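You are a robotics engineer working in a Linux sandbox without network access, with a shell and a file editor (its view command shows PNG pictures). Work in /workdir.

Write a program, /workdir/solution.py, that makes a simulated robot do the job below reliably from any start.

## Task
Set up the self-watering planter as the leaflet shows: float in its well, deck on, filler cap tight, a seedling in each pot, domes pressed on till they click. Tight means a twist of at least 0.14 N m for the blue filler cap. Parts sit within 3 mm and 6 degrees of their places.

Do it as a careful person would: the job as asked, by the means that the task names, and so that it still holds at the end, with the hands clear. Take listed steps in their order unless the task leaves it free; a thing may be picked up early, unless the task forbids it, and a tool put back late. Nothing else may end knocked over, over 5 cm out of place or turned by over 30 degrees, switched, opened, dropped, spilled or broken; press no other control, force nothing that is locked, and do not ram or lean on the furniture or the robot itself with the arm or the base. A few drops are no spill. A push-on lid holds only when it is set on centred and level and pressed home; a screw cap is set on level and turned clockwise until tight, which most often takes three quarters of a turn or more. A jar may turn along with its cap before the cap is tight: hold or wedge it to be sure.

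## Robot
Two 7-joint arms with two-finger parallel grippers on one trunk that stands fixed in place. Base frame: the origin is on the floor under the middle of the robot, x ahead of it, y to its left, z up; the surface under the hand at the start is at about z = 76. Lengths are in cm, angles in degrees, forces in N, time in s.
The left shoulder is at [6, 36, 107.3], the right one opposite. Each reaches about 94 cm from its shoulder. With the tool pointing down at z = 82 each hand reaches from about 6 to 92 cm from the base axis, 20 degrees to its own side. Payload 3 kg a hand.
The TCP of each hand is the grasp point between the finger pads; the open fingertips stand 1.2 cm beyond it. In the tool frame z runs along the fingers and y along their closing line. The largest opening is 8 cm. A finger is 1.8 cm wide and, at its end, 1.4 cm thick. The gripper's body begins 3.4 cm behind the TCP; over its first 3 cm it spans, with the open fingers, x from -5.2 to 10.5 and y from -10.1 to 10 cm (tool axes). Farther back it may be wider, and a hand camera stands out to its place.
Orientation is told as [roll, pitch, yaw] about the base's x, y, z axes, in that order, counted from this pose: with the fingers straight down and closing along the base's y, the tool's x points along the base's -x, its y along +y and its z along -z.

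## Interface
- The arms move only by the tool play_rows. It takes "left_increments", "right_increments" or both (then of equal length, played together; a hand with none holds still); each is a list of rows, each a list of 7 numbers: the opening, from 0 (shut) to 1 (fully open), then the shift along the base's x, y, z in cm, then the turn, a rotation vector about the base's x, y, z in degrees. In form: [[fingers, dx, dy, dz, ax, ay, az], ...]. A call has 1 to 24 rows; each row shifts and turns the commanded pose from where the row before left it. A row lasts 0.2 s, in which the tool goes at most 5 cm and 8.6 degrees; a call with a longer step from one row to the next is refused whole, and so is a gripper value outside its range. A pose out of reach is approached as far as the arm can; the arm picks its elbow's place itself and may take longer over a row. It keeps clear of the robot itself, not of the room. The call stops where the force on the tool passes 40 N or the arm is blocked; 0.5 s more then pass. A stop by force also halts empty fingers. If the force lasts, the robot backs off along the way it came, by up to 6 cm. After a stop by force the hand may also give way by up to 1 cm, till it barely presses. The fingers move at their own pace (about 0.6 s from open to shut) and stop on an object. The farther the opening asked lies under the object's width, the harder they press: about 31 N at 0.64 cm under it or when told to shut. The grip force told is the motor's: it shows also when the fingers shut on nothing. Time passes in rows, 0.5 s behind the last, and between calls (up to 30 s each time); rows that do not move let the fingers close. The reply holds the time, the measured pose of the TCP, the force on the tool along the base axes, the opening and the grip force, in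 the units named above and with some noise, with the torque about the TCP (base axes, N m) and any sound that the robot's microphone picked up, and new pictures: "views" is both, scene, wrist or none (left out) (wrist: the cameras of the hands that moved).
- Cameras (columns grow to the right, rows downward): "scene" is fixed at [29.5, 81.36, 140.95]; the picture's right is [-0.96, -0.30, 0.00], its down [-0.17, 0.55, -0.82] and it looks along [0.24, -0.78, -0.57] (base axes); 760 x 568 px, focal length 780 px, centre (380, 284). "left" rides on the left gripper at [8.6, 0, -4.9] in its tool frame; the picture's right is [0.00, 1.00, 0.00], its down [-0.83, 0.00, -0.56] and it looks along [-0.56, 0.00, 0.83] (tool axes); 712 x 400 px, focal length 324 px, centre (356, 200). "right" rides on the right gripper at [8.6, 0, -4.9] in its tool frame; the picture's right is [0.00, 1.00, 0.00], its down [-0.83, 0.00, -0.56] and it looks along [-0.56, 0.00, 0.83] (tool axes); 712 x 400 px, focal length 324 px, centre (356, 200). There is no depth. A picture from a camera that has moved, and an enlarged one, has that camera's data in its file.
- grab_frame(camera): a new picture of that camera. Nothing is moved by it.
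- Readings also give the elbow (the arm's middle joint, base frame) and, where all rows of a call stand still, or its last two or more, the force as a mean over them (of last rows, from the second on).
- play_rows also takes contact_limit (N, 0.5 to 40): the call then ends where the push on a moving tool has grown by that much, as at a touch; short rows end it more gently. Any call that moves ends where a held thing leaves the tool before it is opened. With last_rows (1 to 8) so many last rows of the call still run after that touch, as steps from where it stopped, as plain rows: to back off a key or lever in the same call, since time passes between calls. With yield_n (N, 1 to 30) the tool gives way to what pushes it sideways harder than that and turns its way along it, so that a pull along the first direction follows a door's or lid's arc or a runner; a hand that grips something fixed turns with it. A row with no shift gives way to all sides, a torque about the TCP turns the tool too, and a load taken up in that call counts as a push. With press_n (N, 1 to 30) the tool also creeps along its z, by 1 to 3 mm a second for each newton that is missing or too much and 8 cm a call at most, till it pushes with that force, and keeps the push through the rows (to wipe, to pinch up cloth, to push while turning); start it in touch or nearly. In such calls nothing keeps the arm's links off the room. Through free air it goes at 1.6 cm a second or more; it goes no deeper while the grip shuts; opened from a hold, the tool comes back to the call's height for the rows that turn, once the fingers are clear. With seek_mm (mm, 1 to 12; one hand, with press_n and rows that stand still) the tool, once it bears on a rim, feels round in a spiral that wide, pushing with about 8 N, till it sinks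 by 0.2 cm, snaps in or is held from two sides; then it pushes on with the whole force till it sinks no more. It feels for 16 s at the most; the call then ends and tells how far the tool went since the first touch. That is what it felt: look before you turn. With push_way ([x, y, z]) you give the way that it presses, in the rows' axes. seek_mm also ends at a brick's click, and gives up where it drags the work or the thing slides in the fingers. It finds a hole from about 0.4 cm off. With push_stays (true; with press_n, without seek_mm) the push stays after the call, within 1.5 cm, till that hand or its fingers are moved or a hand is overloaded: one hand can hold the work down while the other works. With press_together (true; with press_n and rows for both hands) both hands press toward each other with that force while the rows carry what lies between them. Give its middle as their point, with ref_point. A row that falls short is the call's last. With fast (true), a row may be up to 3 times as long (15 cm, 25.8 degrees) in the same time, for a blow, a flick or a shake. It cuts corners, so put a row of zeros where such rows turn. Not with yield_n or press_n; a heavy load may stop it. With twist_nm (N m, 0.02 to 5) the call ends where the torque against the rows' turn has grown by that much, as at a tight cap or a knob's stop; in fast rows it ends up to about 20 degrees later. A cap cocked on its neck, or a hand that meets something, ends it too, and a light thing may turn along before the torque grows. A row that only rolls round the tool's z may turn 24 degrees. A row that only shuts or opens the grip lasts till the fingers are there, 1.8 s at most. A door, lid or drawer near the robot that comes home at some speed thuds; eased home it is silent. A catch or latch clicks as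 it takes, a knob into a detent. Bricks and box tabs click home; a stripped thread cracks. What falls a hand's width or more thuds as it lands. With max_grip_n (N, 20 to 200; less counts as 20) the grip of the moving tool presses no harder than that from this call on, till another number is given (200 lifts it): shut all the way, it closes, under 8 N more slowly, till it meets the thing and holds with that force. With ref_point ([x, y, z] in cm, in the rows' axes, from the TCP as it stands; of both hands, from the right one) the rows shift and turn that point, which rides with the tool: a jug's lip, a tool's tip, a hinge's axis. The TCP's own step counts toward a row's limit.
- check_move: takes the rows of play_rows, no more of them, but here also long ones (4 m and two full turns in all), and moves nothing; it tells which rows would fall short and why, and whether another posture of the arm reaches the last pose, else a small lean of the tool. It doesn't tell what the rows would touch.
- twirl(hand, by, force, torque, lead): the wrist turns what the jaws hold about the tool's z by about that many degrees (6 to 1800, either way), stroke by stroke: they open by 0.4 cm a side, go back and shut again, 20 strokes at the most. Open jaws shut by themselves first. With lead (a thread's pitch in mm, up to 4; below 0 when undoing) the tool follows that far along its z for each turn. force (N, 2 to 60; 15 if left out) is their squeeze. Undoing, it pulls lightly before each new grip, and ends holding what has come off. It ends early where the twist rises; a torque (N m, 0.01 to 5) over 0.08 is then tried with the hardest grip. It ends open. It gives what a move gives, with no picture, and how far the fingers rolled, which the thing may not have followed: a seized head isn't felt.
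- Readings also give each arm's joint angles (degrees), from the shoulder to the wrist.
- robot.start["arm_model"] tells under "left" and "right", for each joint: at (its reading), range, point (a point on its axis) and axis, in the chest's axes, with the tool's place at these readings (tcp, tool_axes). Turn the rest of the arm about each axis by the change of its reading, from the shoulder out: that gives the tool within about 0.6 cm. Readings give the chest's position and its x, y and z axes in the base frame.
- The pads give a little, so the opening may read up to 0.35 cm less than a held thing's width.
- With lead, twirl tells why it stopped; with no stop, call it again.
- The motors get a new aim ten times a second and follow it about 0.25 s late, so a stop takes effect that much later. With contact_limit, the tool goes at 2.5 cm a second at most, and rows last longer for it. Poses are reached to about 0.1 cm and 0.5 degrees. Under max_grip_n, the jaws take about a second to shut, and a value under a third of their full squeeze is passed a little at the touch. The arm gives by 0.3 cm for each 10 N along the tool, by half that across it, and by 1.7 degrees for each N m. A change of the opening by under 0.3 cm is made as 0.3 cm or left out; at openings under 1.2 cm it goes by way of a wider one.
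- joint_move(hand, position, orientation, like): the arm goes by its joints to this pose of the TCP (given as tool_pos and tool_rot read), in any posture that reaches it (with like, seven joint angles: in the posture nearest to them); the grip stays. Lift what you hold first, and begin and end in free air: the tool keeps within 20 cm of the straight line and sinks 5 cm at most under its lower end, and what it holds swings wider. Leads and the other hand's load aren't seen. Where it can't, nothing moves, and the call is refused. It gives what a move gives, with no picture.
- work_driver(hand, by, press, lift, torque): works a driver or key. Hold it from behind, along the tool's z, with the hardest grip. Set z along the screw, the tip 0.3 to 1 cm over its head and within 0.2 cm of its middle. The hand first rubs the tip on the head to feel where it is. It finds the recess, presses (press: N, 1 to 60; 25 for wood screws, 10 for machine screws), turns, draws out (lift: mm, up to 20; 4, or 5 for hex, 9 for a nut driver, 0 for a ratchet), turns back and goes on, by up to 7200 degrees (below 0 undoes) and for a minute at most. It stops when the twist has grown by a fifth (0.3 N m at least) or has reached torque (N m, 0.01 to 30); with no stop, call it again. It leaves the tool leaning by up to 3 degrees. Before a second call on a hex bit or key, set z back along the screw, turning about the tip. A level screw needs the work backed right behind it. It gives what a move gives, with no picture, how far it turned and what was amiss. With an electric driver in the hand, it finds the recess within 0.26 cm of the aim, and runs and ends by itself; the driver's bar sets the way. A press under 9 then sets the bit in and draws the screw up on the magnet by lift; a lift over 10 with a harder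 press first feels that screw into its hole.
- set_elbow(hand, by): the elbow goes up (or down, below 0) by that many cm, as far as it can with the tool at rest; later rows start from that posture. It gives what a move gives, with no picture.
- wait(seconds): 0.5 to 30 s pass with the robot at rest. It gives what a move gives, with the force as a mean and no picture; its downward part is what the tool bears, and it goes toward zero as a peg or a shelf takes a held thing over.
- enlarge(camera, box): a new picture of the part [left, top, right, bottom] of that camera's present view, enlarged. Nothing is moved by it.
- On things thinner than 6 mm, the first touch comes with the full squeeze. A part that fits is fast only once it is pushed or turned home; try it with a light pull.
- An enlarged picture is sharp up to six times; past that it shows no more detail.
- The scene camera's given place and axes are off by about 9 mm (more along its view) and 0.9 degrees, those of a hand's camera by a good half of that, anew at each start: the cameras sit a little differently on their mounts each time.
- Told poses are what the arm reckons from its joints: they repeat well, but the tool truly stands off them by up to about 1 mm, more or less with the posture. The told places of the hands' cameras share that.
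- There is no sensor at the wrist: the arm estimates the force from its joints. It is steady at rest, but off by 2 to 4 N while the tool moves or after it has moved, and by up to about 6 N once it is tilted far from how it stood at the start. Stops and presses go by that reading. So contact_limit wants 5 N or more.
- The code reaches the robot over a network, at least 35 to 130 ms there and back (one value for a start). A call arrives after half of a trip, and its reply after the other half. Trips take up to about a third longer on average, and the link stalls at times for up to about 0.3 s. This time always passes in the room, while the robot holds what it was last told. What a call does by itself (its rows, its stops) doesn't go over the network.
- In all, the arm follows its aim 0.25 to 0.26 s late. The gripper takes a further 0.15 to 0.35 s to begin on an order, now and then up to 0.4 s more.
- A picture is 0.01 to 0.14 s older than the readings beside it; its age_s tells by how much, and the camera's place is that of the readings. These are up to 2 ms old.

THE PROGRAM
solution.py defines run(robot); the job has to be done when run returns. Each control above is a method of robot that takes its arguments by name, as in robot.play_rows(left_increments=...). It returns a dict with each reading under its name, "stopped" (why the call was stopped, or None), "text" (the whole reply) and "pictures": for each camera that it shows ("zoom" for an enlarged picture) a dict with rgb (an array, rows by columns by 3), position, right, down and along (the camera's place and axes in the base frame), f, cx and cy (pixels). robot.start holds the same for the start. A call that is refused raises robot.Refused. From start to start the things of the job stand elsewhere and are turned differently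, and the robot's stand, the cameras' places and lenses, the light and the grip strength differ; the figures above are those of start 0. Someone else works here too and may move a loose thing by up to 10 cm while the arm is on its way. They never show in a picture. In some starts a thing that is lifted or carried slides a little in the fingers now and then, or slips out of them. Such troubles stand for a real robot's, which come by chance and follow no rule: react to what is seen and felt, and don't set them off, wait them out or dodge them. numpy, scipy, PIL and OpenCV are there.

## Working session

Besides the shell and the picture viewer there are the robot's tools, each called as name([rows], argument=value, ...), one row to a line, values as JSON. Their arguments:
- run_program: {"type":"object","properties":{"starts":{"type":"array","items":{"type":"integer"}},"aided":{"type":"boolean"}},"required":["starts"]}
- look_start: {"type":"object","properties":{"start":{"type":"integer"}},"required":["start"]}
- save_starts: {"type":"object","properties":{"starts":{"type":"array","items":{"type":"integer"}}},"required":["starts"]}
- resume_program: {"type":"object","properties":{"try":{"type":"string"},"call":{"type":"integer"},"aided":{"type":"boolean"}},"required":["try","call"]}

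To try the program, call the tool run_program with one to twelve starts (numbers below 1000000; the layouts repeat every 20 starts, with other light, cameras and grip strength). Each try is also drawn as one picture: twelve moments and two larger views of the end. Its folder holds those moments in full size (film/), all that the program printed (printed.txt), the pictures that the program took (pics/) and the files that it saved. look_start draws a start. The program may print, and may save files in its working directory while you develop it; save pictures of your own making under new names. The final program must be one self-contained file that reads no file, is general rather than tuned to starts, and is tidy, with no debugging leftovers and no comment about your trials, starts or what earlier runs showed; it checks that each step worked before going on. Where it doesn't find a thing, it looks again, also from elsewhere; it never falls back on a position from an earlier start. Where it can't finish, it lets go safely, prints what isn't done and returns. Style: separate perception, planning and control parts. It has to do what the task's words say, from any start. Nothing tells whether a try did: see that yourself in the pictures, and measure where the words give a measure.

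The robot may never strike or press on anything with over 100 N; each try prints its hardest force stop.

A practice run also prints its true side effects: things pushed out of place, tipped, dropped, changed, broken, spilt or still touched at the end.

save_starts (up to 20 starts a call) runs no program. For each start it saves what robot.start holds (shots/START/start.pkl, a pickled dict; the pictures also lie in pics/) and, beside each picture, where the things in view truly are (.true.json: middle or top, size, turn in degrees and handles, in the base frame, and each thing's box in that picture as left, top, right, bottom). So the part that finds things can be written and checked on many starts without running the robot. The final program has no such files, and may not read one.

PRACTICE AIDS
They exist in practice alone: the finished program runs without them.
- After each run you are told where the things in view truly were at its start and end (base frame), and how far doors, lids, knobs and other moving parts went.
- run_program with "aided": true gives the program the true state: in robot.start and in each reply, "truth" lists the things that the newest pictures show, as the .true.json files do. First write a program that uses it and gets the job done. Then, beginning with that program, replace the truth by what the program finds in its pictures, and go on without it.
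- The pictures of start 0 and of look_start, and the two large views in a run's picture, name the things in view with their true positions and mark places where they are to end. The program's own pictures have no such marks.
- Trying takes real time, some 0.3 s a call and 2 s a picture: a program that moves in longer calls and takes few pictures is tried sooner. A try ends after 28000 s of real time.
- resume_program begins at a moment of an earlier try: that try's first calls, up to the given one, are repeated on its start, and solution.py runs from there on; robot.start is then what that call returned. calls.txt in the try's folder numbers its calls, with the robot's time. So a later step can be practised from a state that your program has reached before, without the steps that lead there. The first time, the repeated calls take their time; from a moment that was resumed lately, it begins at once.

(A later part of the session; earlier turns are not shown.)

```bash
cd /workdir; cat src/22_* src/24_* src/26_* 
```

```text
# ======================================================================================================
# Perception: exact places, by fitting the models' edges to the pictures
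# ======================================================================================================

class Belief:
    """Where a thing is expected before it is measured: spreads in cm and degrees along the given axes."""

    def __init__(self, pose, shift=1.0, tilt=10.0, axes=np.eye(3)):
        self.pose = pose
        self.weights = np.kron(np.eye(2), axes.T) / np.r_[np.ones(3) * shift, np.ones(3) * tilt][:, None]

    def error(self, pose):
        return np.r_[pose.p - self.pose.p, turn_vector(pose.R @ self.pose.R.T)]


class Fit:
    """Moves things, and cameras on their mounts, till the things' edges lie on those in the pictures."""

    VIEW_SPREAD = 0.04

    def __init__(self, things, views, others=(), beliefs=None, cameras=(), shifts=None):
        self.things, self.views, self.others, self.cameras = list(things), views, others, list(cameras)
        self.beliefs = beliefs or [Belief(thing.pose) for thing in things]
        self.shifts = np.zeros((len(views), 3)) if shifts is None else np.array(shifts)
        self.first_shift = 6 * (len(self.things) + len(self.cameras))

    def run(self, *reaches):
        for reach in reaches:
            self.step(reach)
        return self

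    def measurements(self, reach):
        """Edge offsets in pixels, their slopes by all unknowns, and how far they were sought."""
        for (i, thing), (j, view) in itertools.product(enumerate(self.things), enumerate(self.views)):
            points, _, normals = view.outline(thing, self.others)
            if len(points) < 5:
                continue
            eye, sought = view.eye, max(reach * view.scale(thing.middle), 1.5)
            seen = eye.to_local(points + self.shifts[j])
            offsets, found = view.edges_near(view.pixels(seen), normals, sought)
            slope = view.f / seen[:, 2:] * np.c_[normals, -np.sum(normals * seen[:, :2], axis=1) / seen[:, 2]]
            by_place = slope @ eye.R.T
            J = np.zeros((len(points), self.first_shift + self.shifts.size))
            J[:, 6 * i:6 * i + 6] = np.c_[by_place, np.radians(np.cross(points - thing.pose.p, by_place))]
            J[:, self.first_shift + 3 * j:][:, :3] = by_place
            if view.camera in self.cameras:
                k = 6 * (len(self.things) + self.cameras.index(view.camera))
                J[:, k:k + 6] = -np.c_[slope, np.radians(np.cross(seen, slope))]
            yield offsets[found], J[found], np.full(found.sum(), sought)

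    def step(self, reach):
        found = list(self.measurements(reach))
        if not found:
            return
        offsets, J, sought = (np.concatenate(part) for part in zip(*found))
        beliefs = self.beliefs + [Belief(Pose(), 0.7, 0.7)] * len(self.cameras)
        poses = [thing.pose for thing in self.things] + [camera.mount for camera in self.cameras]
        stiffness = block_diag(*(b.weights.T @ b.weights for b in beliefs), np.eye(self.shifts.size) / self.VIEW_SPREAD ** 2)
        error = np.concatenate([b.error(pose) for b, pose in zip(beliefs, poses)] + [self.shifts.ravel()])
        change = np.zeros(J.shape[1])
        for _ in range(4):
            weights = 1 / ((0.3 * sought) ** 2 + (offsets - J @ change) ** 2)
            weighted = J.T * weights
            change = np.linalg.solve(weighted @ J + stiffness, weighted @ offsets - stiffness @ error)
        changes = change[:self.first_shift].reshape(-1, 6)
        for thing, by in zip(self.things, changes):
            thing.pose = Pose(thing.pose.p + by[:3], turn(by[3:]) @ thing.pose.R)
        for camera, by in zip(self.cameras, changes[len(self.things):]):
            camera.mount = camera.mount @ Pose(by[:3], turn(by[3:]))
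        self.shifts += change[self.first_shift:].reshape(-1, 3)

    def support(self, within=0.06):
        """The share of the edge points in view that have an edge of the picture right beside them."""
        hits = total = 0
        for thing, (view, shift) in itertools.product(self.things, zip(self.views, self.shifts)):
            points, _, normals = view.outline(thing, self.others)
            if len(points):
                near = max(within * view.scale(thing.middle), 0.8)
                offsets, found = view.edges_near(view.project(points + shift), normals, 2 * near)
                hits, total = hits + np.sum(found & (abs(offsets) < near)), total + len(points)
        return hits / (total + 10)


# ======================================================================================================
# Perception: finding things, by trying the ways in which they can rest
# ======================================================================================================

TABLE_Z, PAD = 76.0, 0.3
SURE, LIKELY = 0.72, 0.46


def axis_rotations(step):
    """Rotations that point a round thing's axis in all directions, about that many degrees apart."""
    rotations = []
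    for tilt in np.linspace(0, 180, int(round(180 / step)) + 1):
        for way in np.linspace(0, 360, max(1, int(round(360 / step * np.sin(np.radians(tilt))))), endpoint=False):
            rotations.append(turn(way * EZ) @ turn(tilt * EY))
    return rotations


def level_rotations(yaws):
    return list(turn(np.outer(yaws, EZ)))


class Ground:
    """The height of the table, or of the given things on it, all over the place of work."""

    CELL, LOW, HIGH = 0.25, np.array([10.0, -80.0]), np.array([120.0, 80.0])

    def __init__(self, things=()):
        self.heights = np.full(((self.HIGH - self.LOW) / self.CELL).astype(int), TABLE_Z, np.float32)
        for thing in things:
            shape = thing.shape
            inside = grid(*(np.linspace(a + 0.05, b - 0.05, int((b - a) / 0.2) + 1) for a, b in zip(shape.low, shape.high)))
            points = thing.pose.to_world(inside[shape.distance(inside) < 0.05])
            np.maximum.at(self.heights, self.cells(points), points[:, 2] + 0.05)

    def cells(self, points):
        index = ((points[..., :2] - self.LOW) / self.CELL).astype(int).clip(0, np.array(self.heights.shape) - 1)
        return index[..., 0], index[..., 1]

    def under(self, points):
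        return self.heights[self.cells(points)]

    def rest(self, shape, R, spots):
        """The origins of the shape, so turned, when it is let down with its middle over each spot."""
        skin = (shape.skin - shape.middle) @ R.T
        skin = skin[skin[:, 2] < skin[:, 2].min() + 2.5]
        skin = skin[::len(skin) // 60 + 1]
        z = (self.under(spots[:, None] + 0.93 * skin[:, :2]) - skin[:, 2]).max(axis=1)
        return np.c_[spots, z] - R @ shape.middle


class Search:
    """Looks for one kind of thing in some pictures."""

    def __init__(self, shape, views, ground, others=()):
        self.shape, self.views, self.ground, self.others = shape, views, ground, list(others)

    def scores(self, R, places, tolerance, others=()):
        """Colour and edge scores, from 0 to 1, of the shape at each place."""
        thing = Thing(self.shape, Pose(places[len(places) // 2], R))
        shifts = places - thing.pose.p
        likeness, shown = sum(view.colour_scores(thing, shifts, tolerance) for view in self.views).swapaxes(0, 1)
        colour = np.prod(0.05 + 0.95 * likeness / (shown + 0.1), axis=0)
        if tolerance > 1:
            return colour, colour
        met, tried = zip(*(view.edge_scores(thing, shifts, tolerance, others) for view in self.views))
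        return colour, sum(met) / (sum(tried) + 15)

    def scan(self, rotations, centre, half, tolerance):
        """The best resting pose for each rotation, near that centre, with its score; the best come first."""
        spots = grid(span(half, tolerance), span(half, tolerance)) + centre[:2]
        found = []
        for R in rotations:
            places = self.ground.rest(self.shape, R, spots)
            colour, edges = self.scores(R, places, tolerance)
            score = colour ** 0.3 * edges ** 0.7
            found.append((score.max(), Pose(places[score.argmax()], R)))
        return sorted(found, key=lambda entry: -entry[0])

    def fitted(self, belief):
        """The thing, fitted to the edges from that belief, with its match and score from 0 to 1."""
        thing = Thing(self.shape, belief.pose)
        near = [other for other in self.others if other.distance(thing.middle) < 12 + norm(self.shape.high)]
        fit = Fit([thing], self.views, near, [belief]).run(0.45, 0.3, 0.2, 0.12)
        colour, edges = self.scores(thing.pose.R, thing.pose.p[None], 0.15, near)
        thing.match = float(np.sqrt(edges[0] * fit.support()))
        thing.score = float(colour[0] ** 0.2 * thing.match ** 0.8)
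        return thing

    def polish(self, pose, tilt, height=0.2):
        return self.fitted(Belief(pose, (1, 1, height), (tilt, tilt, 10)))

    def nudged(self, poses, shifts, tolerance):
        """Of those poses, each under each of the shifts, the one whose edges meet the pictures' best."""
        found = []
        for pose in poses:
            colour, edges = self.scores(pose.R, pose.p + shifts, tolerance, self.others)
            score = colour ** 0.2 * edges ** 0.8
            found.append((score.max(), pose.shifted(shifts[score.argmax()])))
        return max(found, key=lambda entry: entry[0])[1]

    def near(self, pose, tilt, half=0.9, height=0.08):
        """The thing close to that pose, at about the same height."""
        starts = pose, self.nudged([pose], grid(span(half, 0.15), span(half, 0.15), (0,)), 0.15)
        return max((self.polish(start, tilt, height) for start in starts), key=lambda thing: thing.score)

    def held(self, pose, tool):
        """The thing between the fingers: as expected, or slid and turned about their closing line."""
        def fitted(start):
            return self.fitted(Belief(start, (0.15, 0.05, 0.1), (0.7, 4, 0.7 if self.shape.round else 2), tool.R))

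        thing = fitted(pose)
        if thing.match < 0.75:
            pivot = tool.along(PAD)
            poses = [pivot @ Pose(R=turn(by * EY)) @ pivot.inverse() @ pose for by in span(40, 4)]
            slid = fitted(self.nudged(poses, grid(span(1.4, 0.2), (0,), span(1.4, 0.2)) @ tool.R.T, 0.2))
            if slid.match > thing.match + 0.03:
                return slid
        return thing

    def best(self, poses, *tilts):
        return max((self.polish(pose, tilt) for pose in poses for tilt in tilts), key=lambda thing: thing.score)

    def long_thing(self, centre, half, tilts=(0.3,)):
        """The best place for a long thing that stands about level, anywhere near that centre."""
        found = self.scan(level_rotations(np.arange(0, 360, 10)), centre, half, 2.0)
        for count, yaws, reach, tolerance in ((6, span(7.5, 2.5), 2.4, 0.6), (4, span(2, 1), 0.9, 0.3)):
            found = [self.scan(level_rotations(pose.yaw + yaws), pose.to_world(self.shape.middle), reach, tolerance)[0]
                     for _, pose in found[:count]]
            found.sort(key=lambda entry: -entry[0])
        pose = self.best([pose for _, pose in found[:3]], *tilts).pose
        variants = [Pose(R=turn(180 * EZ)), Pose(), Pose(0.45 * EY), Pose(-0.45 * EY)]
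        level = Pose(self.ground.rest(self.shape, turn(pose.yaw * EZ), pose.to_world(self.shape.middle)[None, :2])[0],
                     turn(pose.yaw * EZ))
        return self.best([start @ variant for start in (pose, level) for variant in variants], max(tilts))

    def round_thing(self, centre, half=2.4, again=True):
        """The best pose for a round part near that centre: standing, or else in any way that it can lie."""
        standing = self.polish(self.scan([np.eye(3)], centre, half, 0.3)[0][1], 4)
        if standing.pose.tilt < 6:
            upright = self.polish(Pose(self.ground.rest(self.shape, np.eye(3), standing.middle[None, :2])[0]), 0.03, 0.08)
            standing = upright if upright.score > standing.score - 0.06 else standing
        if standing.score > SURE and standing.pose.tilt < 1:
            return standing
        lying = self.best([pose for _, pose in self.scan(axis_rotations(18)[1:], centre, half, 0.4)[:5]], 12)
        thing = lying if lying.score > standing.score + (0.02 if lying.pose.tilt > 7 else 0.08) else standing
        if again and thing.score > 0.3 and abs(thing.middle - centre)[:2].max() > half - 0.5:
            return max(thing, self.round_thing(thing.middle, half, False), key=lambda thing: thing.score)
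        return thing

    def spots(self, low, high, count):
        """The places where the shape's own colours gather in all pictures, the clearest first."""
        xy = grid(np.arange(low[0], high[0], 0.8), np.arange(low[1], high[1], 0.8))
        points = np.vstack([np.c_[xy, self.ground.under(xy) + z] for z in np.linspace(0.9, self.shape.height - 0.9, 3)])
        name = self.shape.patches[0][0]
        white = [other for other in self.others if other.shape in (TROUGH, LEAFLET) and name == "white line"]
        total, seen = np.zeros(len(points)), np.zeros(len(points))
        for view in self.views:
            level = 1 + int(view.f > 500)
            clear = view.clear_of(view.fingers + white, level)
            scale = view.f * max(-view.eye.axis[2], 0.5) / max(view.eye.p[2] - TABLE_Z - 2, 10)
            blur = max(0.6 * self.shape.radius * scale / 2 ** level, 1)
            here, around = (cv2.GaussianBlur(view.colour(name, level, scale) * clear, (0, 0), n * blur) for n in (1, 3))
            votes = (here - around).clip(0) * (1 - around) ** 4
            row, column, inside = view.cells(points, np.zeros((1, 3)), level)
            inside &= clear[row, column]
            total += (np.log(votes[row, column] + 0.02) * inside)[0]
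            seen += inside[0]
        votes = np.exp((total + np.log(0.02)) / (seen + 1))
        for other in self.others:
            votes[other.distance(points) < (1.5 if other.shape is LEAFLET else 0.3)] = 0
        found = []
        while len(found) < count and votes.max() > 0.03:
            found.append(points[votes.argmax()])
            votes[norm((points - found[-1])[:, :2]) < 3.2] = 0
        return found


def calibrate(things, views, others):
    """Finds how the cameras sit on their mounts, from things that many of their pictures show."""
    def aligned(view, half):
        shifts = grid(span(half, 0.2), span(half, 0.2), span(half, 0.6)) @ view.eye.R.T
        return shifts[np.argmax(sum(view.edge_scores(thing, shifts, 0.2, others, 200)[0] for thing in things))]

    views = [view for view in views if sum(len(view.outline(thing, others)[0]) for thing in things) > 130 * len(things)]
    fit = Fit(things, views, others, [Belief(thing.pose, (0.5, 0.5, 0.15), (0.5, 0.5, 3)) for thing in things], {view.camera for view in views})
    for half in (1.3, 0.6):
        fit.shifts = np.array([aligned(view, half) for view in views]).reshape(-1, 3)
        fit.run(0.3)
    return fit.run(0.25, 0.2, 0.15, 0.1, 0.1).support()


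def clearest_views(views, point, others, count):
    """Those of the pictures that show the surroundings of that point best."""
    around = point + grid((-1.5, 1.5), (-1.5, 1.5), (0, 1.5))
    merits = [view.shows(around, others).mean() ** 2 * min(view.scale(point), 30) ** 0.5 for view in views]
    return [views[i] for i in np.argsort(merits)[::-1][:count] if merits[i] > 0.5]


# ======================================================================================================
# Perception: things that are no part of the job
# ======================================================================================================

class Clutter:
    """The room that other things may take up: what the pictures don't show to be in front of a known surface."""

    CELL, LOW, SIZE = 1.5, np.array([33.0, -78.0, TABLE_Z + 1.0]), np.array([54, 105, 32])

    def __init__(self):
        self.points = self.LOW + self.CELL * grid(*map(np.arange, self.SIZE))
        self.seen, self.bare = np.zeros((2, len(self.points)), np.float32)
        self.explained = np.zeros(len(self.points), bool)
        self.distances, self.open_table = np.full(self.SIZE, 99.0), np.zeros(self.SIZE[:2], bool)

    def add(self, view, known):
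        large = [thing for thing in known if not thing.shape.round]
        backdrop = np.maximum.reduce([view.colour(name, 1) for name in ("pale", "green")]) * ~view.clear_of(large, 1)
        bare = cv2.erode(np.uint8(backdrop + view.colour("wood", 1) > 0.4), np.ones((5, 5), np.uint8))
        row, column, inside = (a[0] for a in view.cells(self.points, np.zeros((1, 3)), 1))
        inside &= view.clear_of(view.fingers + [thing for thing in known if thing.shape.round], 1)[row, column]
        for thing in large:
            behind = inside & ~view.clear_of([thing], 1)[row, column]
            inside[behind] = ~thing.hides(self.points[behind], view.eye.p)
        self.seen += inside
        self.bare += inside * bare[row, column]

    def conclude(self, known):
        """Keeps the suspect room that is joined to the table and not over a known thing; unseen room is like that under it."""
        for thing in known:
            points = self.points if thing.shape is LEAFLET else self.points * [1, 1, 0] + thing.middle * EZ
            self.explained |= thing.distance(points) < (0.5 if thing.shape is BOARD else 2.2)
        seen, bare, explained = (a.reshape(self.SIZE) for a in (self.seen, self.bare, self.explained))
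        unrefuted = bare < 0.1 * seen + 0.1
        labels = ndimage.label(unrefuted & (seen > 2) & ~explained, np.ones((3, 3, 3)))[0]
        taken = np.isin(labels, labels[..., 0]) & (labels > 0)
        for level in range(1, self.SIZE[2]):
            taken[..., level] |= taken[..., level - 1] & (unrefuted & (seen <= 2))[..., level]
        self.open_table = (bare[..., 0] > 0.6 * seen[..., 0]) & (seen[..., 0] > 1)
        if taken.any():
            self.distances = self.CELL * (ndimage.distance_transform_edt(~taken) - ndimage.distance_transform_edt(taken) - 0.4)

    def cells(self, points):
        return tuple(np.moveaxis(np.rint((points - self.LOW) / self.CELL).astype(int).clip(0, self.SIZE - 1), -1, 0))

    def distance(self, points):
        return np.maximum(self.distances[self.cells(points)], self.LOW[0] - points[..., 0])

    def is_open(self, points):
        """Whether the table was seen to be bare at those points."""
        return self.open_table[self.cells(points)[:2]] & (points[..., 0] > self.LOW[0])
```

```bash
cd /workdir; cat src/30_* src/40_* src/42_* 
```

```text
# ======================================================================================================
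# Perception: what is known of the table, kept up to date from new pictures
# ======================================================================================================

COUNTS = {FLOAT: 1, CAP: 1, POT: 3, PLUG: 3, DOME: 3}
STAND = Shape("deck's stand", (-9, -3.1, -1.2), (9, 3.1, 0))


class Seat:
    """Where a part belongs on another (its base), and how far above that the two first meet."""

    def __init__(self, shape, base, offset, entry):
        self.shape, self.base, self.offset, self.entry = shape, base, offset, entry

    @property
    def pose(self):
        return self.base.pose @ self.offset

    @property
    def up(self):
        return self.base.pose.axis

    def holds(self, thing, within=0.3, tilt=5.0):
        """Whether the thing sits here."""
        pose = self.pose
        angle = angle_between(pose.axis, thing.pose.axis) if self.shape.round else pose.off(thing.pose)[1]
        return thing.shape is self.shape and norm(thing.middle - pose.to_world(self.shape.middle)) < within and angle < tilt


class World:
    """The known things, and those of them that belong to the planter by now (fitted)."""

    def __init__(self):
        self.things, self.fitted = [], []
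        self.clutter = Clutter()

    def of(self, *shapes):
        return [thing for thing in self.things if thing.shape in shapes]

    def one(self, shape):
        return self.of(shape)[0]

    def loose(self, *shapes):
        return [thing for thing in self.of(*shapes) if thing not in self.fitted]

    def others(self, *things):
        return [other for other in self.things if other not in things and other.shape is not BOARD]

    def missing(self):
        return [shape for shape, count in COUNTS.items() if len(self.of(shape)) < count]

    def ground(self, without=None):
        bearers = self.of(BOARD, STAND, TROUGH, DECK) + [thing for thing in self.fitted if thing.shape.round]
        return Ground([thing for thing in bearers if thing is not without])

    def stands_firm(self, trough):
        """Whether the trough is level, and borne wherever something will be pressed onto it."""
        under = Ground(self.of(BOARD)).under(trough.pose.to_world(rectangle(12.5, 1.6, 0)[0]))
        return trough.pose.tilt < 2 and np.ptp(under) < 0.3

    def seats(self, shape):
        trough, deck = self.one(TROUGH), self.one(DECK)
        pots = [pot for pot in self.of(POT) if pot in self.fitted]
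        pots.sort(key=lambda pot: deck.pose.to_local(pot.pose.p)[0])
        places = {FLOAT: [(trough, TROUGH.WELL_X, 0.8, 2.6)],
                  DECK: [(trough, 0, 5.3, 1.1)],
                  CAP: [(deck, DECK.NECK_X, 1.55, 0.57)],
                  POT: [(deck, x, -2.5, 3.0) for x in DECK.HOLES_X],
                  PLUG: [(pot, 0, 0.4, 3.6) for pot in pots],
                  DOME: [(pot, 0, 4.1, 2.9) for pot in pots]}
        return [Seat(shape, base, Pose([x, 0, z]), entry) for base, x, z, entry in places[shape]]

    def search(self, thing, views):
        return Search(thing.shape, views, self.ground(thing), self.others(thing))

    def shift(self, thing, pose):
        """Gives the thing a new pose; the whole planter goes along with a part of it."""
        before = thing.pose
        thing.move_to(pose)
        if thing in self.fitted:
            for other in self.fitted:
                if other is not thing:
                    other.pose = thing.pose @ before.inverse() @ other.pose

    def find_large(self, board, views, close_views):
        """Finds deck, trough and leaflet around the board, and calibrates the cameras on the first two."""
        clear, stand = clearest_views(views, board.middle, [], 6), Ground([board])
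        stand.heights -= STAND.low[2]
        deck = Search(DECK, clear, stand).long_thing(board.middle, 24)
        calibrate([deck], views + close_views, [])
        trough = Search(TROUGH, clear, Ground([board])).long_thing(board.middle, 24, (0.3, 4))
        if min(deck.score, trough.score) < 0.3 or calibrate([deck, trough], views + close_views, [deck, trough]) < 0.6:
            raise Trouble("the trough and the deck don't show clearly")
        board = Search(BOARD, views, Ground(), [deck, trough]).long_thing(board.middle, 2)
        leaflet = Search(LEAFLET, views[::2], Ground(), [deck, trough]).long_thing(board.middle, 36)
        self.things, self.fitted = [board, deck, trough] + [leaflet] * (leaflet.score > 0.25), [trough]

    def find_parts(self, shape, views, centre, half):
        """Adds the missing parts of that kind that show around the centre; returns the places of doubtful ones."""
        def distinct(things):
            kept = []
            for thing in sorted(things, key=lambda thing: -thing.score):
                if all(norm(thing.middle - other.middle) > 1.4 * shape.radius for other in kept + self.of(shape)):
                    kept.append(thing)
            return kept

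        wanted, others, ground, found = COUNTS[shape] - len(self.of(shape)), self.others(), self.ground(), []
        for spot in Search(shape, views, ground, others).spots(centre[:2] - half, centre[:2] + half, wanted + 4):
            clear = clearest_views(views, spot, others, 5)
            if clear and sum(thing.score > 0.65 for thing in distinct(found)) < wanted:
                found.append(Search(shape, clear, ground, others).round_thing(spot))
        found = distinct(found)
        self.things += [thing for thing in found[:wanted] if thing.score > LIKELY]
        return [thing.middle for thing in found if 0.25 < thing.score <= LIKELY]

    def find_again(self, thing, views):
        """Finds the trough or the deck within a hand's width of where it was."""
        ground = Ground(self.of(BOARD))
        if thing.shape is DECK:
            ground.heights[:] = thing.pose.p[2]
        grounds = [ground] + [self.ground(thing)] * (thing not in self.fitted)
        found = max((Search(thing.shape, views, ground, self.loose(*COUNTS)).long_thing(thing.middle, 14, (0.3, 4))
                     for ground in grounds), key=lambda found: found.score)
        if found.score < LIKELY:
            raise Lost(thing, f"the {thing.name} is not to be found")
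        self.shift(thing, found.pose)

    def refit(self, thing, views):
        """Brings the place of a thing that lies about up to date."""
        search, standing = self.search(thing, views), thing.pose.tilt < 1.5
        found = search.near(thing.pose, 0.03 if standing else 5, height=0.08 if standing else 0.2)
        if thing.shape.round and found.score < (SURE if standing else 0.6):
            found = max(found, search.round_thing(thing.middle), key=lambda found: found.score)
        if found.score < LIKELY:
            raise Lost(thing, f"the {thing.name} is no longer where it was seen")
        self.shift(thing, found.pose)

    def refit_base(self, base, whole, close):
        """Brings the planter's place up to date from a whole picture, then exactly from a close one of that part."""
        anchor = self.one(DECK) if self.one(DECK) in self.fitted else self.one(TROUGH)
        found = self.search(anchor, [whole]).near(anchor.pose, 0.03)
        if found.match < 0.45:
            raise Lost(anchor, "the planter is no longer where it was seen")
        self.shift(anchor, found.pose)
        found = self.search(base, [close]).fitted(Belief(base.pose, (0.15, 0.15, 0.03), (0.03, 0.03, 0.1)))
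        if found.match > 0.4:
            self.shift(base, found.pose)

    def gone(self, view, *but):
        """The loose parts that the picture should show plainly, but doesn't."""
        gone = []
        for thing in self.loose(*COUNTS):
            if thing not in but and view.scale(thing.middle) > 9 and view.shows(thing.skin, self.others(thing)).mean() > 0.9:
                if self.search(thing, [view]).near(thing.pose, 2, 0.6).score < 0.35:
                    gone.append(thing)
        return gone


# ======================================================================================================
# Planning: the arm's reach
# ======================================================================================================

class Kinematics:
    """One arm's joints, from the model that the robot tells. Works on many poses at once."""

    def __init__(self, hand, start):
        model = start["arm_model"][hand]
        chest = Pose(start["chest position"], np.array(start["chest axes"]).T)
        self.side = SIDE[hand]
        self.rest = np.array(model["at"])
        self.limits = np.array(model["range"])
        self.points = chest.to_world(model["point"])
        self.axes = unit(np.array(model["axis"]) @ chest.R.T)
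        self.tool = chest @ Pose(model["tcp"], Rotation.from_matrix(np.array(model["tool_axes"]).T).as_matrix())

    def forward(self, q):
        """TCP places and rotations, and the joints' points and axes, for joint angles (n, 7)."""
        R, t = np.tile(np.eye(3), (len(q), 1, 1)), np.zeros((len(q), 3))
        points, axes = [], []
        for j in range(7):
            points.append(R @ self.points[j] + t)
            axes.append(R @ self.axes[j])
            R = R @ turn((q[:, j:j + 1] - self.rest[j]) * self.axes[j])
            t = points[-1] - R @ self.points[j]
        return R @ self.tool.p + t, R @ self.tool.R, np.stack(points, 1), np.stack(axes, 1)

    def coordinates(self, p, R):
        """Tool poses as rows of place, swing from straight down, and yaw counted within the wrist's range."""
        lean = swing(-EZ, R[..., 2])
        level = turn(-lean) @ R
        yaw = np.degrees(np.arctan2(-level[..., 1, 0], -level[..., 0, 0]))
        out = p - self.points[0]
        middle = np.degrees(np.arctan2(out[..., 1], out[..., 0])) + self.side * self.limits[6].mean()
        return np.concatenate([p, lean, (middle + wrap(yaw - middle))[..., None]], axis=-1)

    @staticmethod
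    def poses(coordinates):
        return coordinates[..., :3], turn(coordinates[..., 3:6]) @ turn(coordinates[..., 6:] * EZ) @ TOOL_DOWN

    def solve(self, p, R):
        """Joint angles for tool poses, followed from the rest posture, and the degrees left to the nearest limit."""
        q = np.tile(self.rest, (len(p), 1))
        first, last = self.coordinates(self.tool.p, self.tool.R), self.coordinates(p, R)
        for share in np.r_[np.linspace(0, 1, 15)[1:], np.ones(5)]:
            aim_p, aim_R = self.poses(first + share * (last - first))
            now_p, now_R, points, axes = self.forward(q)
            miss = np.c_[(aim_p - now_p) / 30, np.radians(turn_vector(aim_R @ now_R.transpose(0, 2, 1)))]
            J = np.concatenate([np.cross(axes, now_p[:, None] - points) / 30, axes], axis=2)
            step = J @ np.linalg.solve(J.transpose(0, 2, 1) @ J + 2e-3 * np.eye(6), miss[..., None])
            q = q + np.degrees(np.clip(step[..., 0], -0.6, 0.6))
        room = np.minimum(q - self.limits[:, 0], self.limits[:, 1] - q).min(axis=1)
        room = np.minimum.reduce([room, q[:, 3] - 38, 125 - abs(q[:, 4]), q[:, 5] + 5])
        return q, np.where(norm(miss) < 0.01, room, -90.0)

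    def reaches(self, pose, room=4.0):
        return self.solve(pose.p[None], pose.R[None])[1][0] > room

    def between(self, a, b, step, turn_step, eased=False):
        """The tool poses after a, up to b, no farther apart than the given steps; eased, they start and end slowly."""
        first, last = self.coordinates(a.p, a.R), self.coordinates(b.p, b.R)
        change = last - first
        turning = norm([norm(change[3:6]), change[6]]) * (1 + 0.3 * (norm(change[3:6]) > 5))
        for n in itertools.count(1):
            sizes = np.minimum(0.3 * np.minimum(np.arange(1, n + 1), np.arange(n, 0, -1)), 1) if eased else np.ones(n)
            if sizes.sum() >= max(norm(change[:3]) / step, turning / turn_step):
                shares = np.cumsum(sizes) / sizes.sum()
                return [Pose(p, R) for p, R in zip(*self.poses(first + shares[:, None] * change))]


# ======================================================================================================
# Planning: the hand, and the ways to hold each part
# ======================================================================================================

TIP = box_skin((-0.9, 0, -0.6), (0.9, 1.45, 1.2), 0.5)
ROOT = box_skin((-1.05, 0, -3.4), (1.05, 1.45, -0.6), 0.75)
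ROOT[:, 1] += np.interp(ROOT[:, 2], (-2.4, -0.6), (1.15, 0))
BODY = np.vstack([box_skin((-2.1, -10.2, -10), (2.1, 10.2, -3.4), 1.4),
                  box_skin((-5.2, -1.9, -8.2), (-2.8, 1.9, -4.5), 1.3),
                  box_skin((7, -1.6, -8.8), (11, 1.6, -4.3), 1.3),
                  line((2.5, 0, -8.5), (8, 0, -5), 1.0)[0],
                  circle(9, -11, gap=2.0)[0], circle(9, -16, gap=2.0)[0]])
ARM_RADIUS = 6.5


def hand_points(opening):
    """Groups of points over the hand, in the tool frame, each with the gap that it should keep."""
    def both(finger):
        return np.vstack([(finger + opening / 2 * EY) * [1, side, 1] for side in (1, -1)])
    return [(both(TIP), 0.3), (both(ROOT), 0.5), (BODY, 1.2)]


class Grips:
    """The tool poses, in a part's own frame, in which it can be held, and how much each is to be avoided."""

    def __init__(self, width, pads, yaws=(0,), leans=range(-170, 181, 10), spare=1.6):
        self.width, self.opening, self.release = width, width + spare, width + 0.6 * spare
        self.poses, self.costs = [], []
        for (*pad, cost), yaw, lean in itertools.product(pads, yaws, leans):
            self.poses.append(Pose(pad, tool_rotation(yaw, lean)).along(-PAD))
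            self.costs.append(cost)


GRIPS = {
    FLOAT: Grips(0.8, [(0, 0, 5.2, 0), (0.6, 0, 5.2, 2), (-0.6, 0, 5.2, 2)], spare=2.2),
    CAP: Grips(3.3, [(0, 0, 1.08, 0), (0, 0, 1.42, 1.5), (0, 0, 0.75, 0), (0, 0, 0.42, 0), (0, 0, 0.08, 1.5)]),
    POT: Grips(4.7, [(0, 0, 3.5, 0), (0, 0, 4.2, 0.5), (0, 0, 4.5, 4)]),
    PLUG: Grips(3.3, [(0, 0, 4.0, 0), (0, 0, 4.68, 0.5), (0, 0, 5.0, 4)]),
    DOME: Grips(4.75, [(0, 0, 1.9, 0), (0, 0, 2.4, 0.5), (0, 0, 1.3, 0.5)]),
    DECK: Grips(2.2, [(0.8, 0, 0.25, 0), (0.8, 0, 1.03, 5)], yaws=(90, -90), leans=(0,), spare=2.2),
    TROUGH: Grips(0.5, [(0, 3.45, 4.8, 0), (0, -3.45, 4.8, 0)], yaws=(0, 180), leans=(0,), spare=2.5),
}
LYING = {FLOAT: 90, CAP: 90, POT: 79, PLUG: 84, DOME: 89}


def spins(pose, shape, step=15):
    """The poses that are all the same for that shape; the first has its y level."""
    if not shape.round:
        return [pose]
    way = np.degrees(np.arctan2(pose.axis[1], pose.axis[0])) if pose.tilt > 3 else 0.0
    first = Pose(pose.p, turn(way * EZ) @ turn(pose.tilt * EY)).aligned(pose.axis)
    return [first @ Pose(R=R) for R in level_rotations(np.arange(0, 360, step))]
```

```bash
cd /workdir; cat src/44_* src/60_* 
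```

```text
# ======================================================================================================
# Planning: grasps, places and paths
# ======================================================================================================

class Transfer:
    """A plan: that arm takes that thing with the tool at grip, in the thing's frame, and brings it to goal."""

    def __init__(self, cost, arm, thing, grip, goal):
        self.cost, self.arm, self.thing, self.grip, self.goal = cost, arm, thing, grip, goal


class Planner:
    """Judges tool poses against what is known of the table. Costs are infinite for what can't be done."""

    def __init__(self, world):
        self.world = world
        self.shunned = []

    def shun(self, arm, pose):
        """Notes a tool pose with which that arm had no luck."""
        self.shunned.append((arm, pose))

    def crowding(self, points, wanted, things):
        """The cost of sets of points (n, m, 3) coming nearer than wanted to the table or to those things."""
        def cost(gap):
            return np.where(gap < 0.3 * wanted, 1e3, (2 - gap / wanted).clip(0) ** 2)

        total = cost(points[..., 2].min(axis=1) - TABLE_Z)
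        low, high = points.min(axis=1) - 2 * wanted, points.max(axis=1) + 2 * wanted
        for thing in things:
            skin = thing.skin
            near = np.all((low < skin.max(axis=0)) & (high > skin.min(axis=0)), axis=1)
            if near.any():
                total[near] += cost(thing.distance(points[near]).min(axis=1))
        return total

    def judge(self, arm, poses, opening, ignore=(), carrying=False, caution=1.0):
        """The cost of the arm's standing at each of the poses; caution widens the gaps that the fingers keep."""
        p, R = np.array([pose.p for pose in poses]), np.array([pose.R for pose in poses])
        costs = np.full(len(poses), np.inf)
        index = np.flatnonzero((R[:, 2, 2] < -0.4) & (abs(R[:, 2, 1]) < 0.6))
        if not len(index):
            return costs
        q, room = arm.kinematics.solve(p[index], R[index])
        index, q, room = index[room > 3], q[room > 3], room[room > 3]
        if not len(index):
            return costs
        p, R = p[index], R[index]
        things = [thing for thing in self.world.things if thing not in ignore and thing is not arm.load]
        groups = [(points, min(wanted * caution, 1.5)) for points, wanted in hand_points(opening)]
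        if carrying and arm.load:
            groups.append((arm.hold.to_world(arm.load.shape.skin), 1.0))
        cost = (20 - room).clip(0) / 8
        for points, wanted in groups:
            points = np.float32(points @ R.transpose(0, 2, 1) + p[:, None])
            cost += self.crowding(points, wanted, things) + self.intrusion(self.world.clutter.distance(points))
        joints = arm.kinematics.forward(q)[2]
        links = np.stack([joints[:, 6], *(joints[:, 5] + s * (joints[:, 3] - joints[:, 5]) for s in (0, 0.2, 0.4, 0.6))], 1)
        gaps = np.min([links[..., 2] - TABLE_Z, *(thing.distance(links) for thing in things)], axis=0) - ARM_RADIUS
        cost += np.where(gaps.min(axis=1) < 0.5, 1e3, (4 - gaps.min(axis=1)).clip(0))
        cost += self.intrusion(self.world.clutter.distance(links) - ARM_RADIUS)
        costs[index] = np.where(cost < 1e3, cost, np.inf)
        return costs

    @staticmethod
    def intrusion(gaps):
        return 0.5 * (3 - gaps.min(axis=1)).clip(0, 8) + 4 * (1.5 - gaps).clip(0, 4).mean(axis=1)

    @staticmethod
    def awkwardness(arm, poses):
        """A slight cost for leaning the tool, turning it far, and reaching across to the other side."""
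        c = arm.kinematics.coordinates(np.array([pose.p for pose in poses]), np.array([pose.R for pose in poses]))
        return (norm(c[:, 3:6]) / 22) ** 2 + (c[:, 6] / 110) ** 2 + 0.06 * (8 - SIDE[arm.hand] * c[:, 1]).clip(0)

    def stances(self, arm, poses, opening, ignore=()):
        costs = self.judge(arm, poses, opening, ignore) + self.awkwardness(arm, poses)
        for i, (who, bad) in itertools.product(np.flatnonzero(np.isfinite(costs)), self.shunned):
            if who is arm and norm(poses[i].p - bad.p) < 2:
                costs[i] += max(30 - poses[i].off(bad)[1], 0) / 3
        return costs

    def transfers(self, arm, thing, goals):
        """The best ways for that arm to bring the thing to one of the goals: one for each grip that will do."""
        grips, starts = GRIPS[thing.shape], spins(thing.pose, thing.shape)
        picks = self.stances(arm, [start @ grip for grip in grips.poses for start in starts], grips.opening)
        picks = picks.reshape(len(grips.poses), -1) + np.array(grips.costs)[:, None]
        usable = np.flatnonzero(np.isfinite(picks.min(axis=1)))
        if not len(usable) or not goals:
            return []
        ends = [end for goal in goals for end in spins(goal, thing.shape, 15 if len(goals) == 1 else 30)]
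        puts = self.stances(arm, [end @ grips.poses[i] for i in usable for end in ends], grips.release, [thing])
        plans = []
        for i, put in zip(usable, puts.reshape(len(usable), -1)):
            for j in np.argsort(picks[i])[:3]:
                grip = thing.pose.inverse() @ starts[j] @ grips.poses[i]
                plans.append(Transfer(picks[i, j] + put.min(), arm, thing, grip, ends[put.argmin()]))
        return [plan for plan in plans if np.isfinite(plan.cost)]

    def endings(self, arm, goals):
        """The poses, out of the goals, in which the arm can set down what it holds; the best come first."""
        shape = arm.load.shape
        ends = [end for goal in goals for end in spins(goal, shape)]
        tools = [end @ arm.hold.inverse() for end in ends]
        costs = self.stances(arm, tools, GRIPS[shape].release) + [tool.off(arm.pose)[1] / 300 for tool in tools]
        return [ends[i] for i in np.argsort(costs) if np.isfinite(costs[i])]

    def free_spots(self, thing, count):
        """Places on the bare table or board, with room around them, not far from the thing."""
        world, ground = self.world, self.world.ground()
        xy = grid(span(24, 2), span(36, 2)) + world.one(BOARD).middle[:2] - [12, 0]
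        around = np.c_[xy, ground.under(xy)][:, None] + np.vstack([circle(r, 0, gap=2)[0] for r in (2, 4.5)])
        level = np.all(abs(ground.under(around) - around[..., 2]) < 0.2, axis=1)
        bare = np.all(world.clutter.is_open(around) | (world.one(BOARD).distance(around) < 0.2), axis=1)
        above = np.c_[xy, ground.under(xy) + 2.5]
        room = np.min([world.clutter.distance(above), *(other.distance(above) for other in world.others(thing))], axis=0)
        merit = room.clip(max=9) - 0.06 * norm(xy - thing.middle[:2]) - 0.15 * abs(xy[:, 0] - 54)
        merit[~(level & bare & (room > 4))] = -np.inf
        spots = []
        while len(spots) < count and np.isfinite(merit.max()):
            spots.append(xy[merit.argmax()])
            merit[norm(xy - spots[-1]) < 9] = -np.inf
        return np.reshape(spots, (-1, 2))

    def rests(self, thing, lying=False):
        """Poses in which the thing could wait on a free spot: standing, or lying with its top toward the robot."""
        ground, spots = self.world.ground(), self.free_spots(thing, 2 if lying else 4)
        rotations = [turn(way * EZ) @ turn(LYING[thing.shape] * EY) for way in (130, 180, 230)] if lying else [np.eye(3)]
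        return [Pose(p, R) for R in rotations if len(spots) for p in ground.rest(thing.shape, R, spots)]

    def firm_places(self, trough):
        """Poses near the trough's own in which it stands level and wholly on the board; the nearest come first."""
        board, found = self.world.one(BOARD), []
        base, outside = rectangle(13.0, 3.0, 0, 3.0)[0], rectangle(13.5, 3.7, 2.5, 1.0)[0]
        places = np.c_[grid(span(12, 1), span(12, 1)) + trough.pose.p[:2]]
        places = np.c_[places, np.full(len(places), board.pose.p[2] + BOARD.THICKNESS)]
        for yaw in span(90, 5):
            R = turn((trough.pose.yaw + yaw) * EZ)
            fits = np.all(board.distance(places[:, None] + base @ R.T - 0.5 * EZ) < 0, axis=1)
            points = places[fits, None] + outside @ R.T
            room = np.min([other.distance(points).min(axis=1, initial=9) for other in self.world.others(trough)], axis=0)
            found += [(norm(p - trough.pose.p) + abs(yaw) / 8 + 3 * max(2.5 - gap, 0), Pose(p, R))
                      for p, gap in zip(places[fits], room) if gap > 0.8]
        return [pose for _, pose in sorted(found, key=lambda entry: entry[0])]

    def routes(self, arm, goal, opening):
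        """Ways from where the arm is to that pose, as lists of waypoints; the best come first."""
        start, found = arm.pose, []
        top, middle = max(start.p[2], goal.p[2]), (start.p + goal.p) / 2
        ways = [[goal]] + [[start.at_height(top + up), goal.at_height(top + up), goal] for up in (0, 3, 6, 10, 15)]
        for back, up in itertools.product((10, 20), (3, 10)):
            via = arm.kinematics.between(start, goal, 999, max(start.off(goal)[1], 1) / 4)
            via = Pose([max(middle[0] - back, 42), middle[1], top + up], via[len(via) // 2 - 1].R)
            ways.append([start.at_height(top + up), via, goal.at_height(top + up), goal])
        ends = self.judge(arm, [start, goal], opening, carrying=True, caution=4)
        for way in ways:
            poses = [pose for a, b in zip([start] + way, way) for pose in arm.kinematics.between(a, b, 2.0, 10)]
            costs = self.judge(arm, poses, opening, carrying=True, caution=4)
            for end, cost in zip((start, goal), ends):
                near = np.array([pose.off(end) for pose in poses]) < (4, 12)
                costs[near.all(axis=1) & np.isinf(costs) & np.isinf(cost)] = 0
            found.append((costs.max() + 0.05 * costs.sum() + 0.04 * len(poses), way))
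            if costs.max() < 0.5:
                break
        return [way for cost, way in sorted(found, key=lambda entry: entry[0]) if np.isfinite(cost)]

    def viewpoints(self, arm, point, distance, used=()):
        """Tool poses from which the hand's camera sees that point, unlike the used ones; the best come first."""
        poses = [arm.aimed(point, yaw, lean, distance) for yaw in span(120, 20) for lean in (-22, -10, 2, 14)]
        costs = self.judge(arm, poses, arm.opening, carrying=True, caution=5) + self.awkwardness(arm, poses)
        around, things = point + grid((-1.5, 1.5), (-1.5, 1.5), (1.0,)), self.world.others(arm.load)
        things = [thing for thing in things if thing.distance(point) > 1]
        for i in np.flatnonzero(np.isfinite(costs)):
            eye = (poses[i] @ arm.eye).p
            costs[i] += 6 * np.any([np.zeros(4), *(thing.hides(around, eye) for thing in things)], axis=0).mean()
            costs[i] += sum(max(35 - angle_between(eye - point, view.eye.p - point), 0) / 5 for view in used)
        return [poses[i] for i in np.argsort(costs) if np.isfinite(costs[i])]


# ======================================================================================================
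# Control: one arm, its gripper and its camera
# ======================================================================================================

class Arm:
    """Sends rows to one arm and keeps its readings. What it holds (load) rides with it, at hold in the tool frame."""

    GRIP_N, MOST_ROWS = 20, 24

    def __init__(self, robot, hand):
        self.robot, self.hand = robot, hand
        self.kinematics, self.camera = Kinematics(hand, robot.start), Camera()
        self.load = self.hold = None
        self.read(robot.start)
        self.order = min(self.opening, 8.0)
        self.lens = View(self.camera, robot.start["pictures"][hand], self.pose, self.opening)
        self.eye = self.pose.inverse() @ self.lens.told
        self.home = Pose([38, 48 * SIDE[hand], 108], TOOL_DOWN)

    def read(self, reply):
        R = Rotation.from_euler("xyz", reply[f"{self.hand}_tool_rot"], degrees=True).as_matrix()
        self.pose = Pose(reply[f"{self.hand}_tool_pos"], R @ TOOL_DOWN)
        self.opening = reply[f"{self.hand}_opening"]
        self.force = np.array(reply[f"{self.hand}_contact_force"])
        self.joints = np.array(reply[f"{self.hand}_joint angles"])
        if self.load:
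            self.load.pose = self.pose @ self.hold

    def call(self, control, **arguments):
        try:
            reply = getattr(self.robot, control)(**arguments)
        except self.robot.Refused as refusal:
            raise Trouble(f"{control} was refused: {refusal}") from refusal
        self.read(reply)
        return reply

    def rows(self, poses):
        return [[self.order / 8, *map(float, b.p - a.p), *map(float, turn_vector(b.R @ a.R.T))]
                for a, b in zip([self.pose] + poses, poses)]

    def play(self, poses, **options):
        """Moves through the poses, a row for each; returns the last reply."""
        rows = self.rows(poses)
        for first in range(0, len(rows), self.MOST_ROWS):
            reply = self.call("play_rows", **{f"{self.hand}_increments": rows[first:first + self.MOST_ROWS]}, **options)
            if reply["stopped"]:
                break
        if self.load and reply["stopped"]:
            self.call("wait", seconds=1.0)
        if self.load and self.opening < GRIPS[self.load.shape].width / 2 - 0.1:
            load, self.load = self.load, None
            raise Lost(load, f"the {load.name} slipped out of the fingers")
        return reply

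    def path(self, waypoints, step, turn_step, eased=False):
        return [pose for a, b in zip([self.pose] + waypoints, waypoints)
                for pose in self.kinematics.between(a, b, step, turn_step, eased)]

    def can_follow(self, waypoints):
        """Asks the robot whether it reaches all along that way from its present posture."""
        rows = self.rows(self.path(waypoints, 40, 50))
        try:
            return "every row is in reach" in self.robot.check_move(**{f"{self.hand}_increments": rows})["text"]
        except self.robot.Refused:
            return False

    def follow(self, waypoints, step=4.8):
        """Moves through free air."""
        reply = self.play(self.path(waypoints, step, 8.3, eased=True) + waypoints[-1:])
        if reply["stopped"] or self.pose.off(waypoints[-1])[0] > 1.0:
            raise Trouble(f"the {self.hand} arm did not get where it should: {reply['stopped'] or 'it fell short'}")

    def settle(self, pose):
        """Goes to a pose close by, and corrects what is left."""
        self.follow([pose], 2.0)
        for _ in range(2):
            if np.any(np.greater(self.pose.off(pose), (0.025, 0.15))):
                self.follow([pose])

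    def feel(self, *stages, limit=6.0):
        """Moves through (pose, cm a row) stages till the tool touches something; returns the reply."""
        poses = [self.pose]
        for pose, step in stages:
            poses += self.kinematics.between(poses[-1], pose, step, 3.0)
        return self.play(poses[1:], contact_limit=limit)

    def press(self, force, rows=6, **options):
        return self.play([self.pose] * rows, press_n=force, **options)

    def open_to(self, opening):
        self.order = opening
        self.play([self.pose] * 2, max_grip_n=self.GRIP_N)

    def aimed(self, point, yaw, lean, distance):
        """The tool pose at which the camera looks at the point from that distance."""
        R = tool_rotation(yaw, lean)
        return Pose(point - R @ self.eye.along(distance).p, R)

    def look(self, points=None):
        """A picture of all that the camera sees, or an enlarged one of the given points."""
        if points is None:
            reply = self.robot.grab_frame(camera=self.hand)
        else:
            size = self.lens.size
            pixels = self.lens.pixels((self.pose @ self.eye @ self.camera.mount).to_local(points)).clip(0, size)
            half = size / 2 * np.clip(np.max(np.ptp(pixels, axis=0) / size) * 1.1, 1 / 6, 0.995)
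            centre = np.clip((pixels.min(axis=0) + pixels.max(axis=0)) / 2, half, size - half)
            reply = self.robot.enlarge(camera=self.hand, box=[*map(float, centre - half), *map(float, centre + half)])
        return View(self.camera, next(iter(reply["pictures"].values())), self.pose, self.opening)
```

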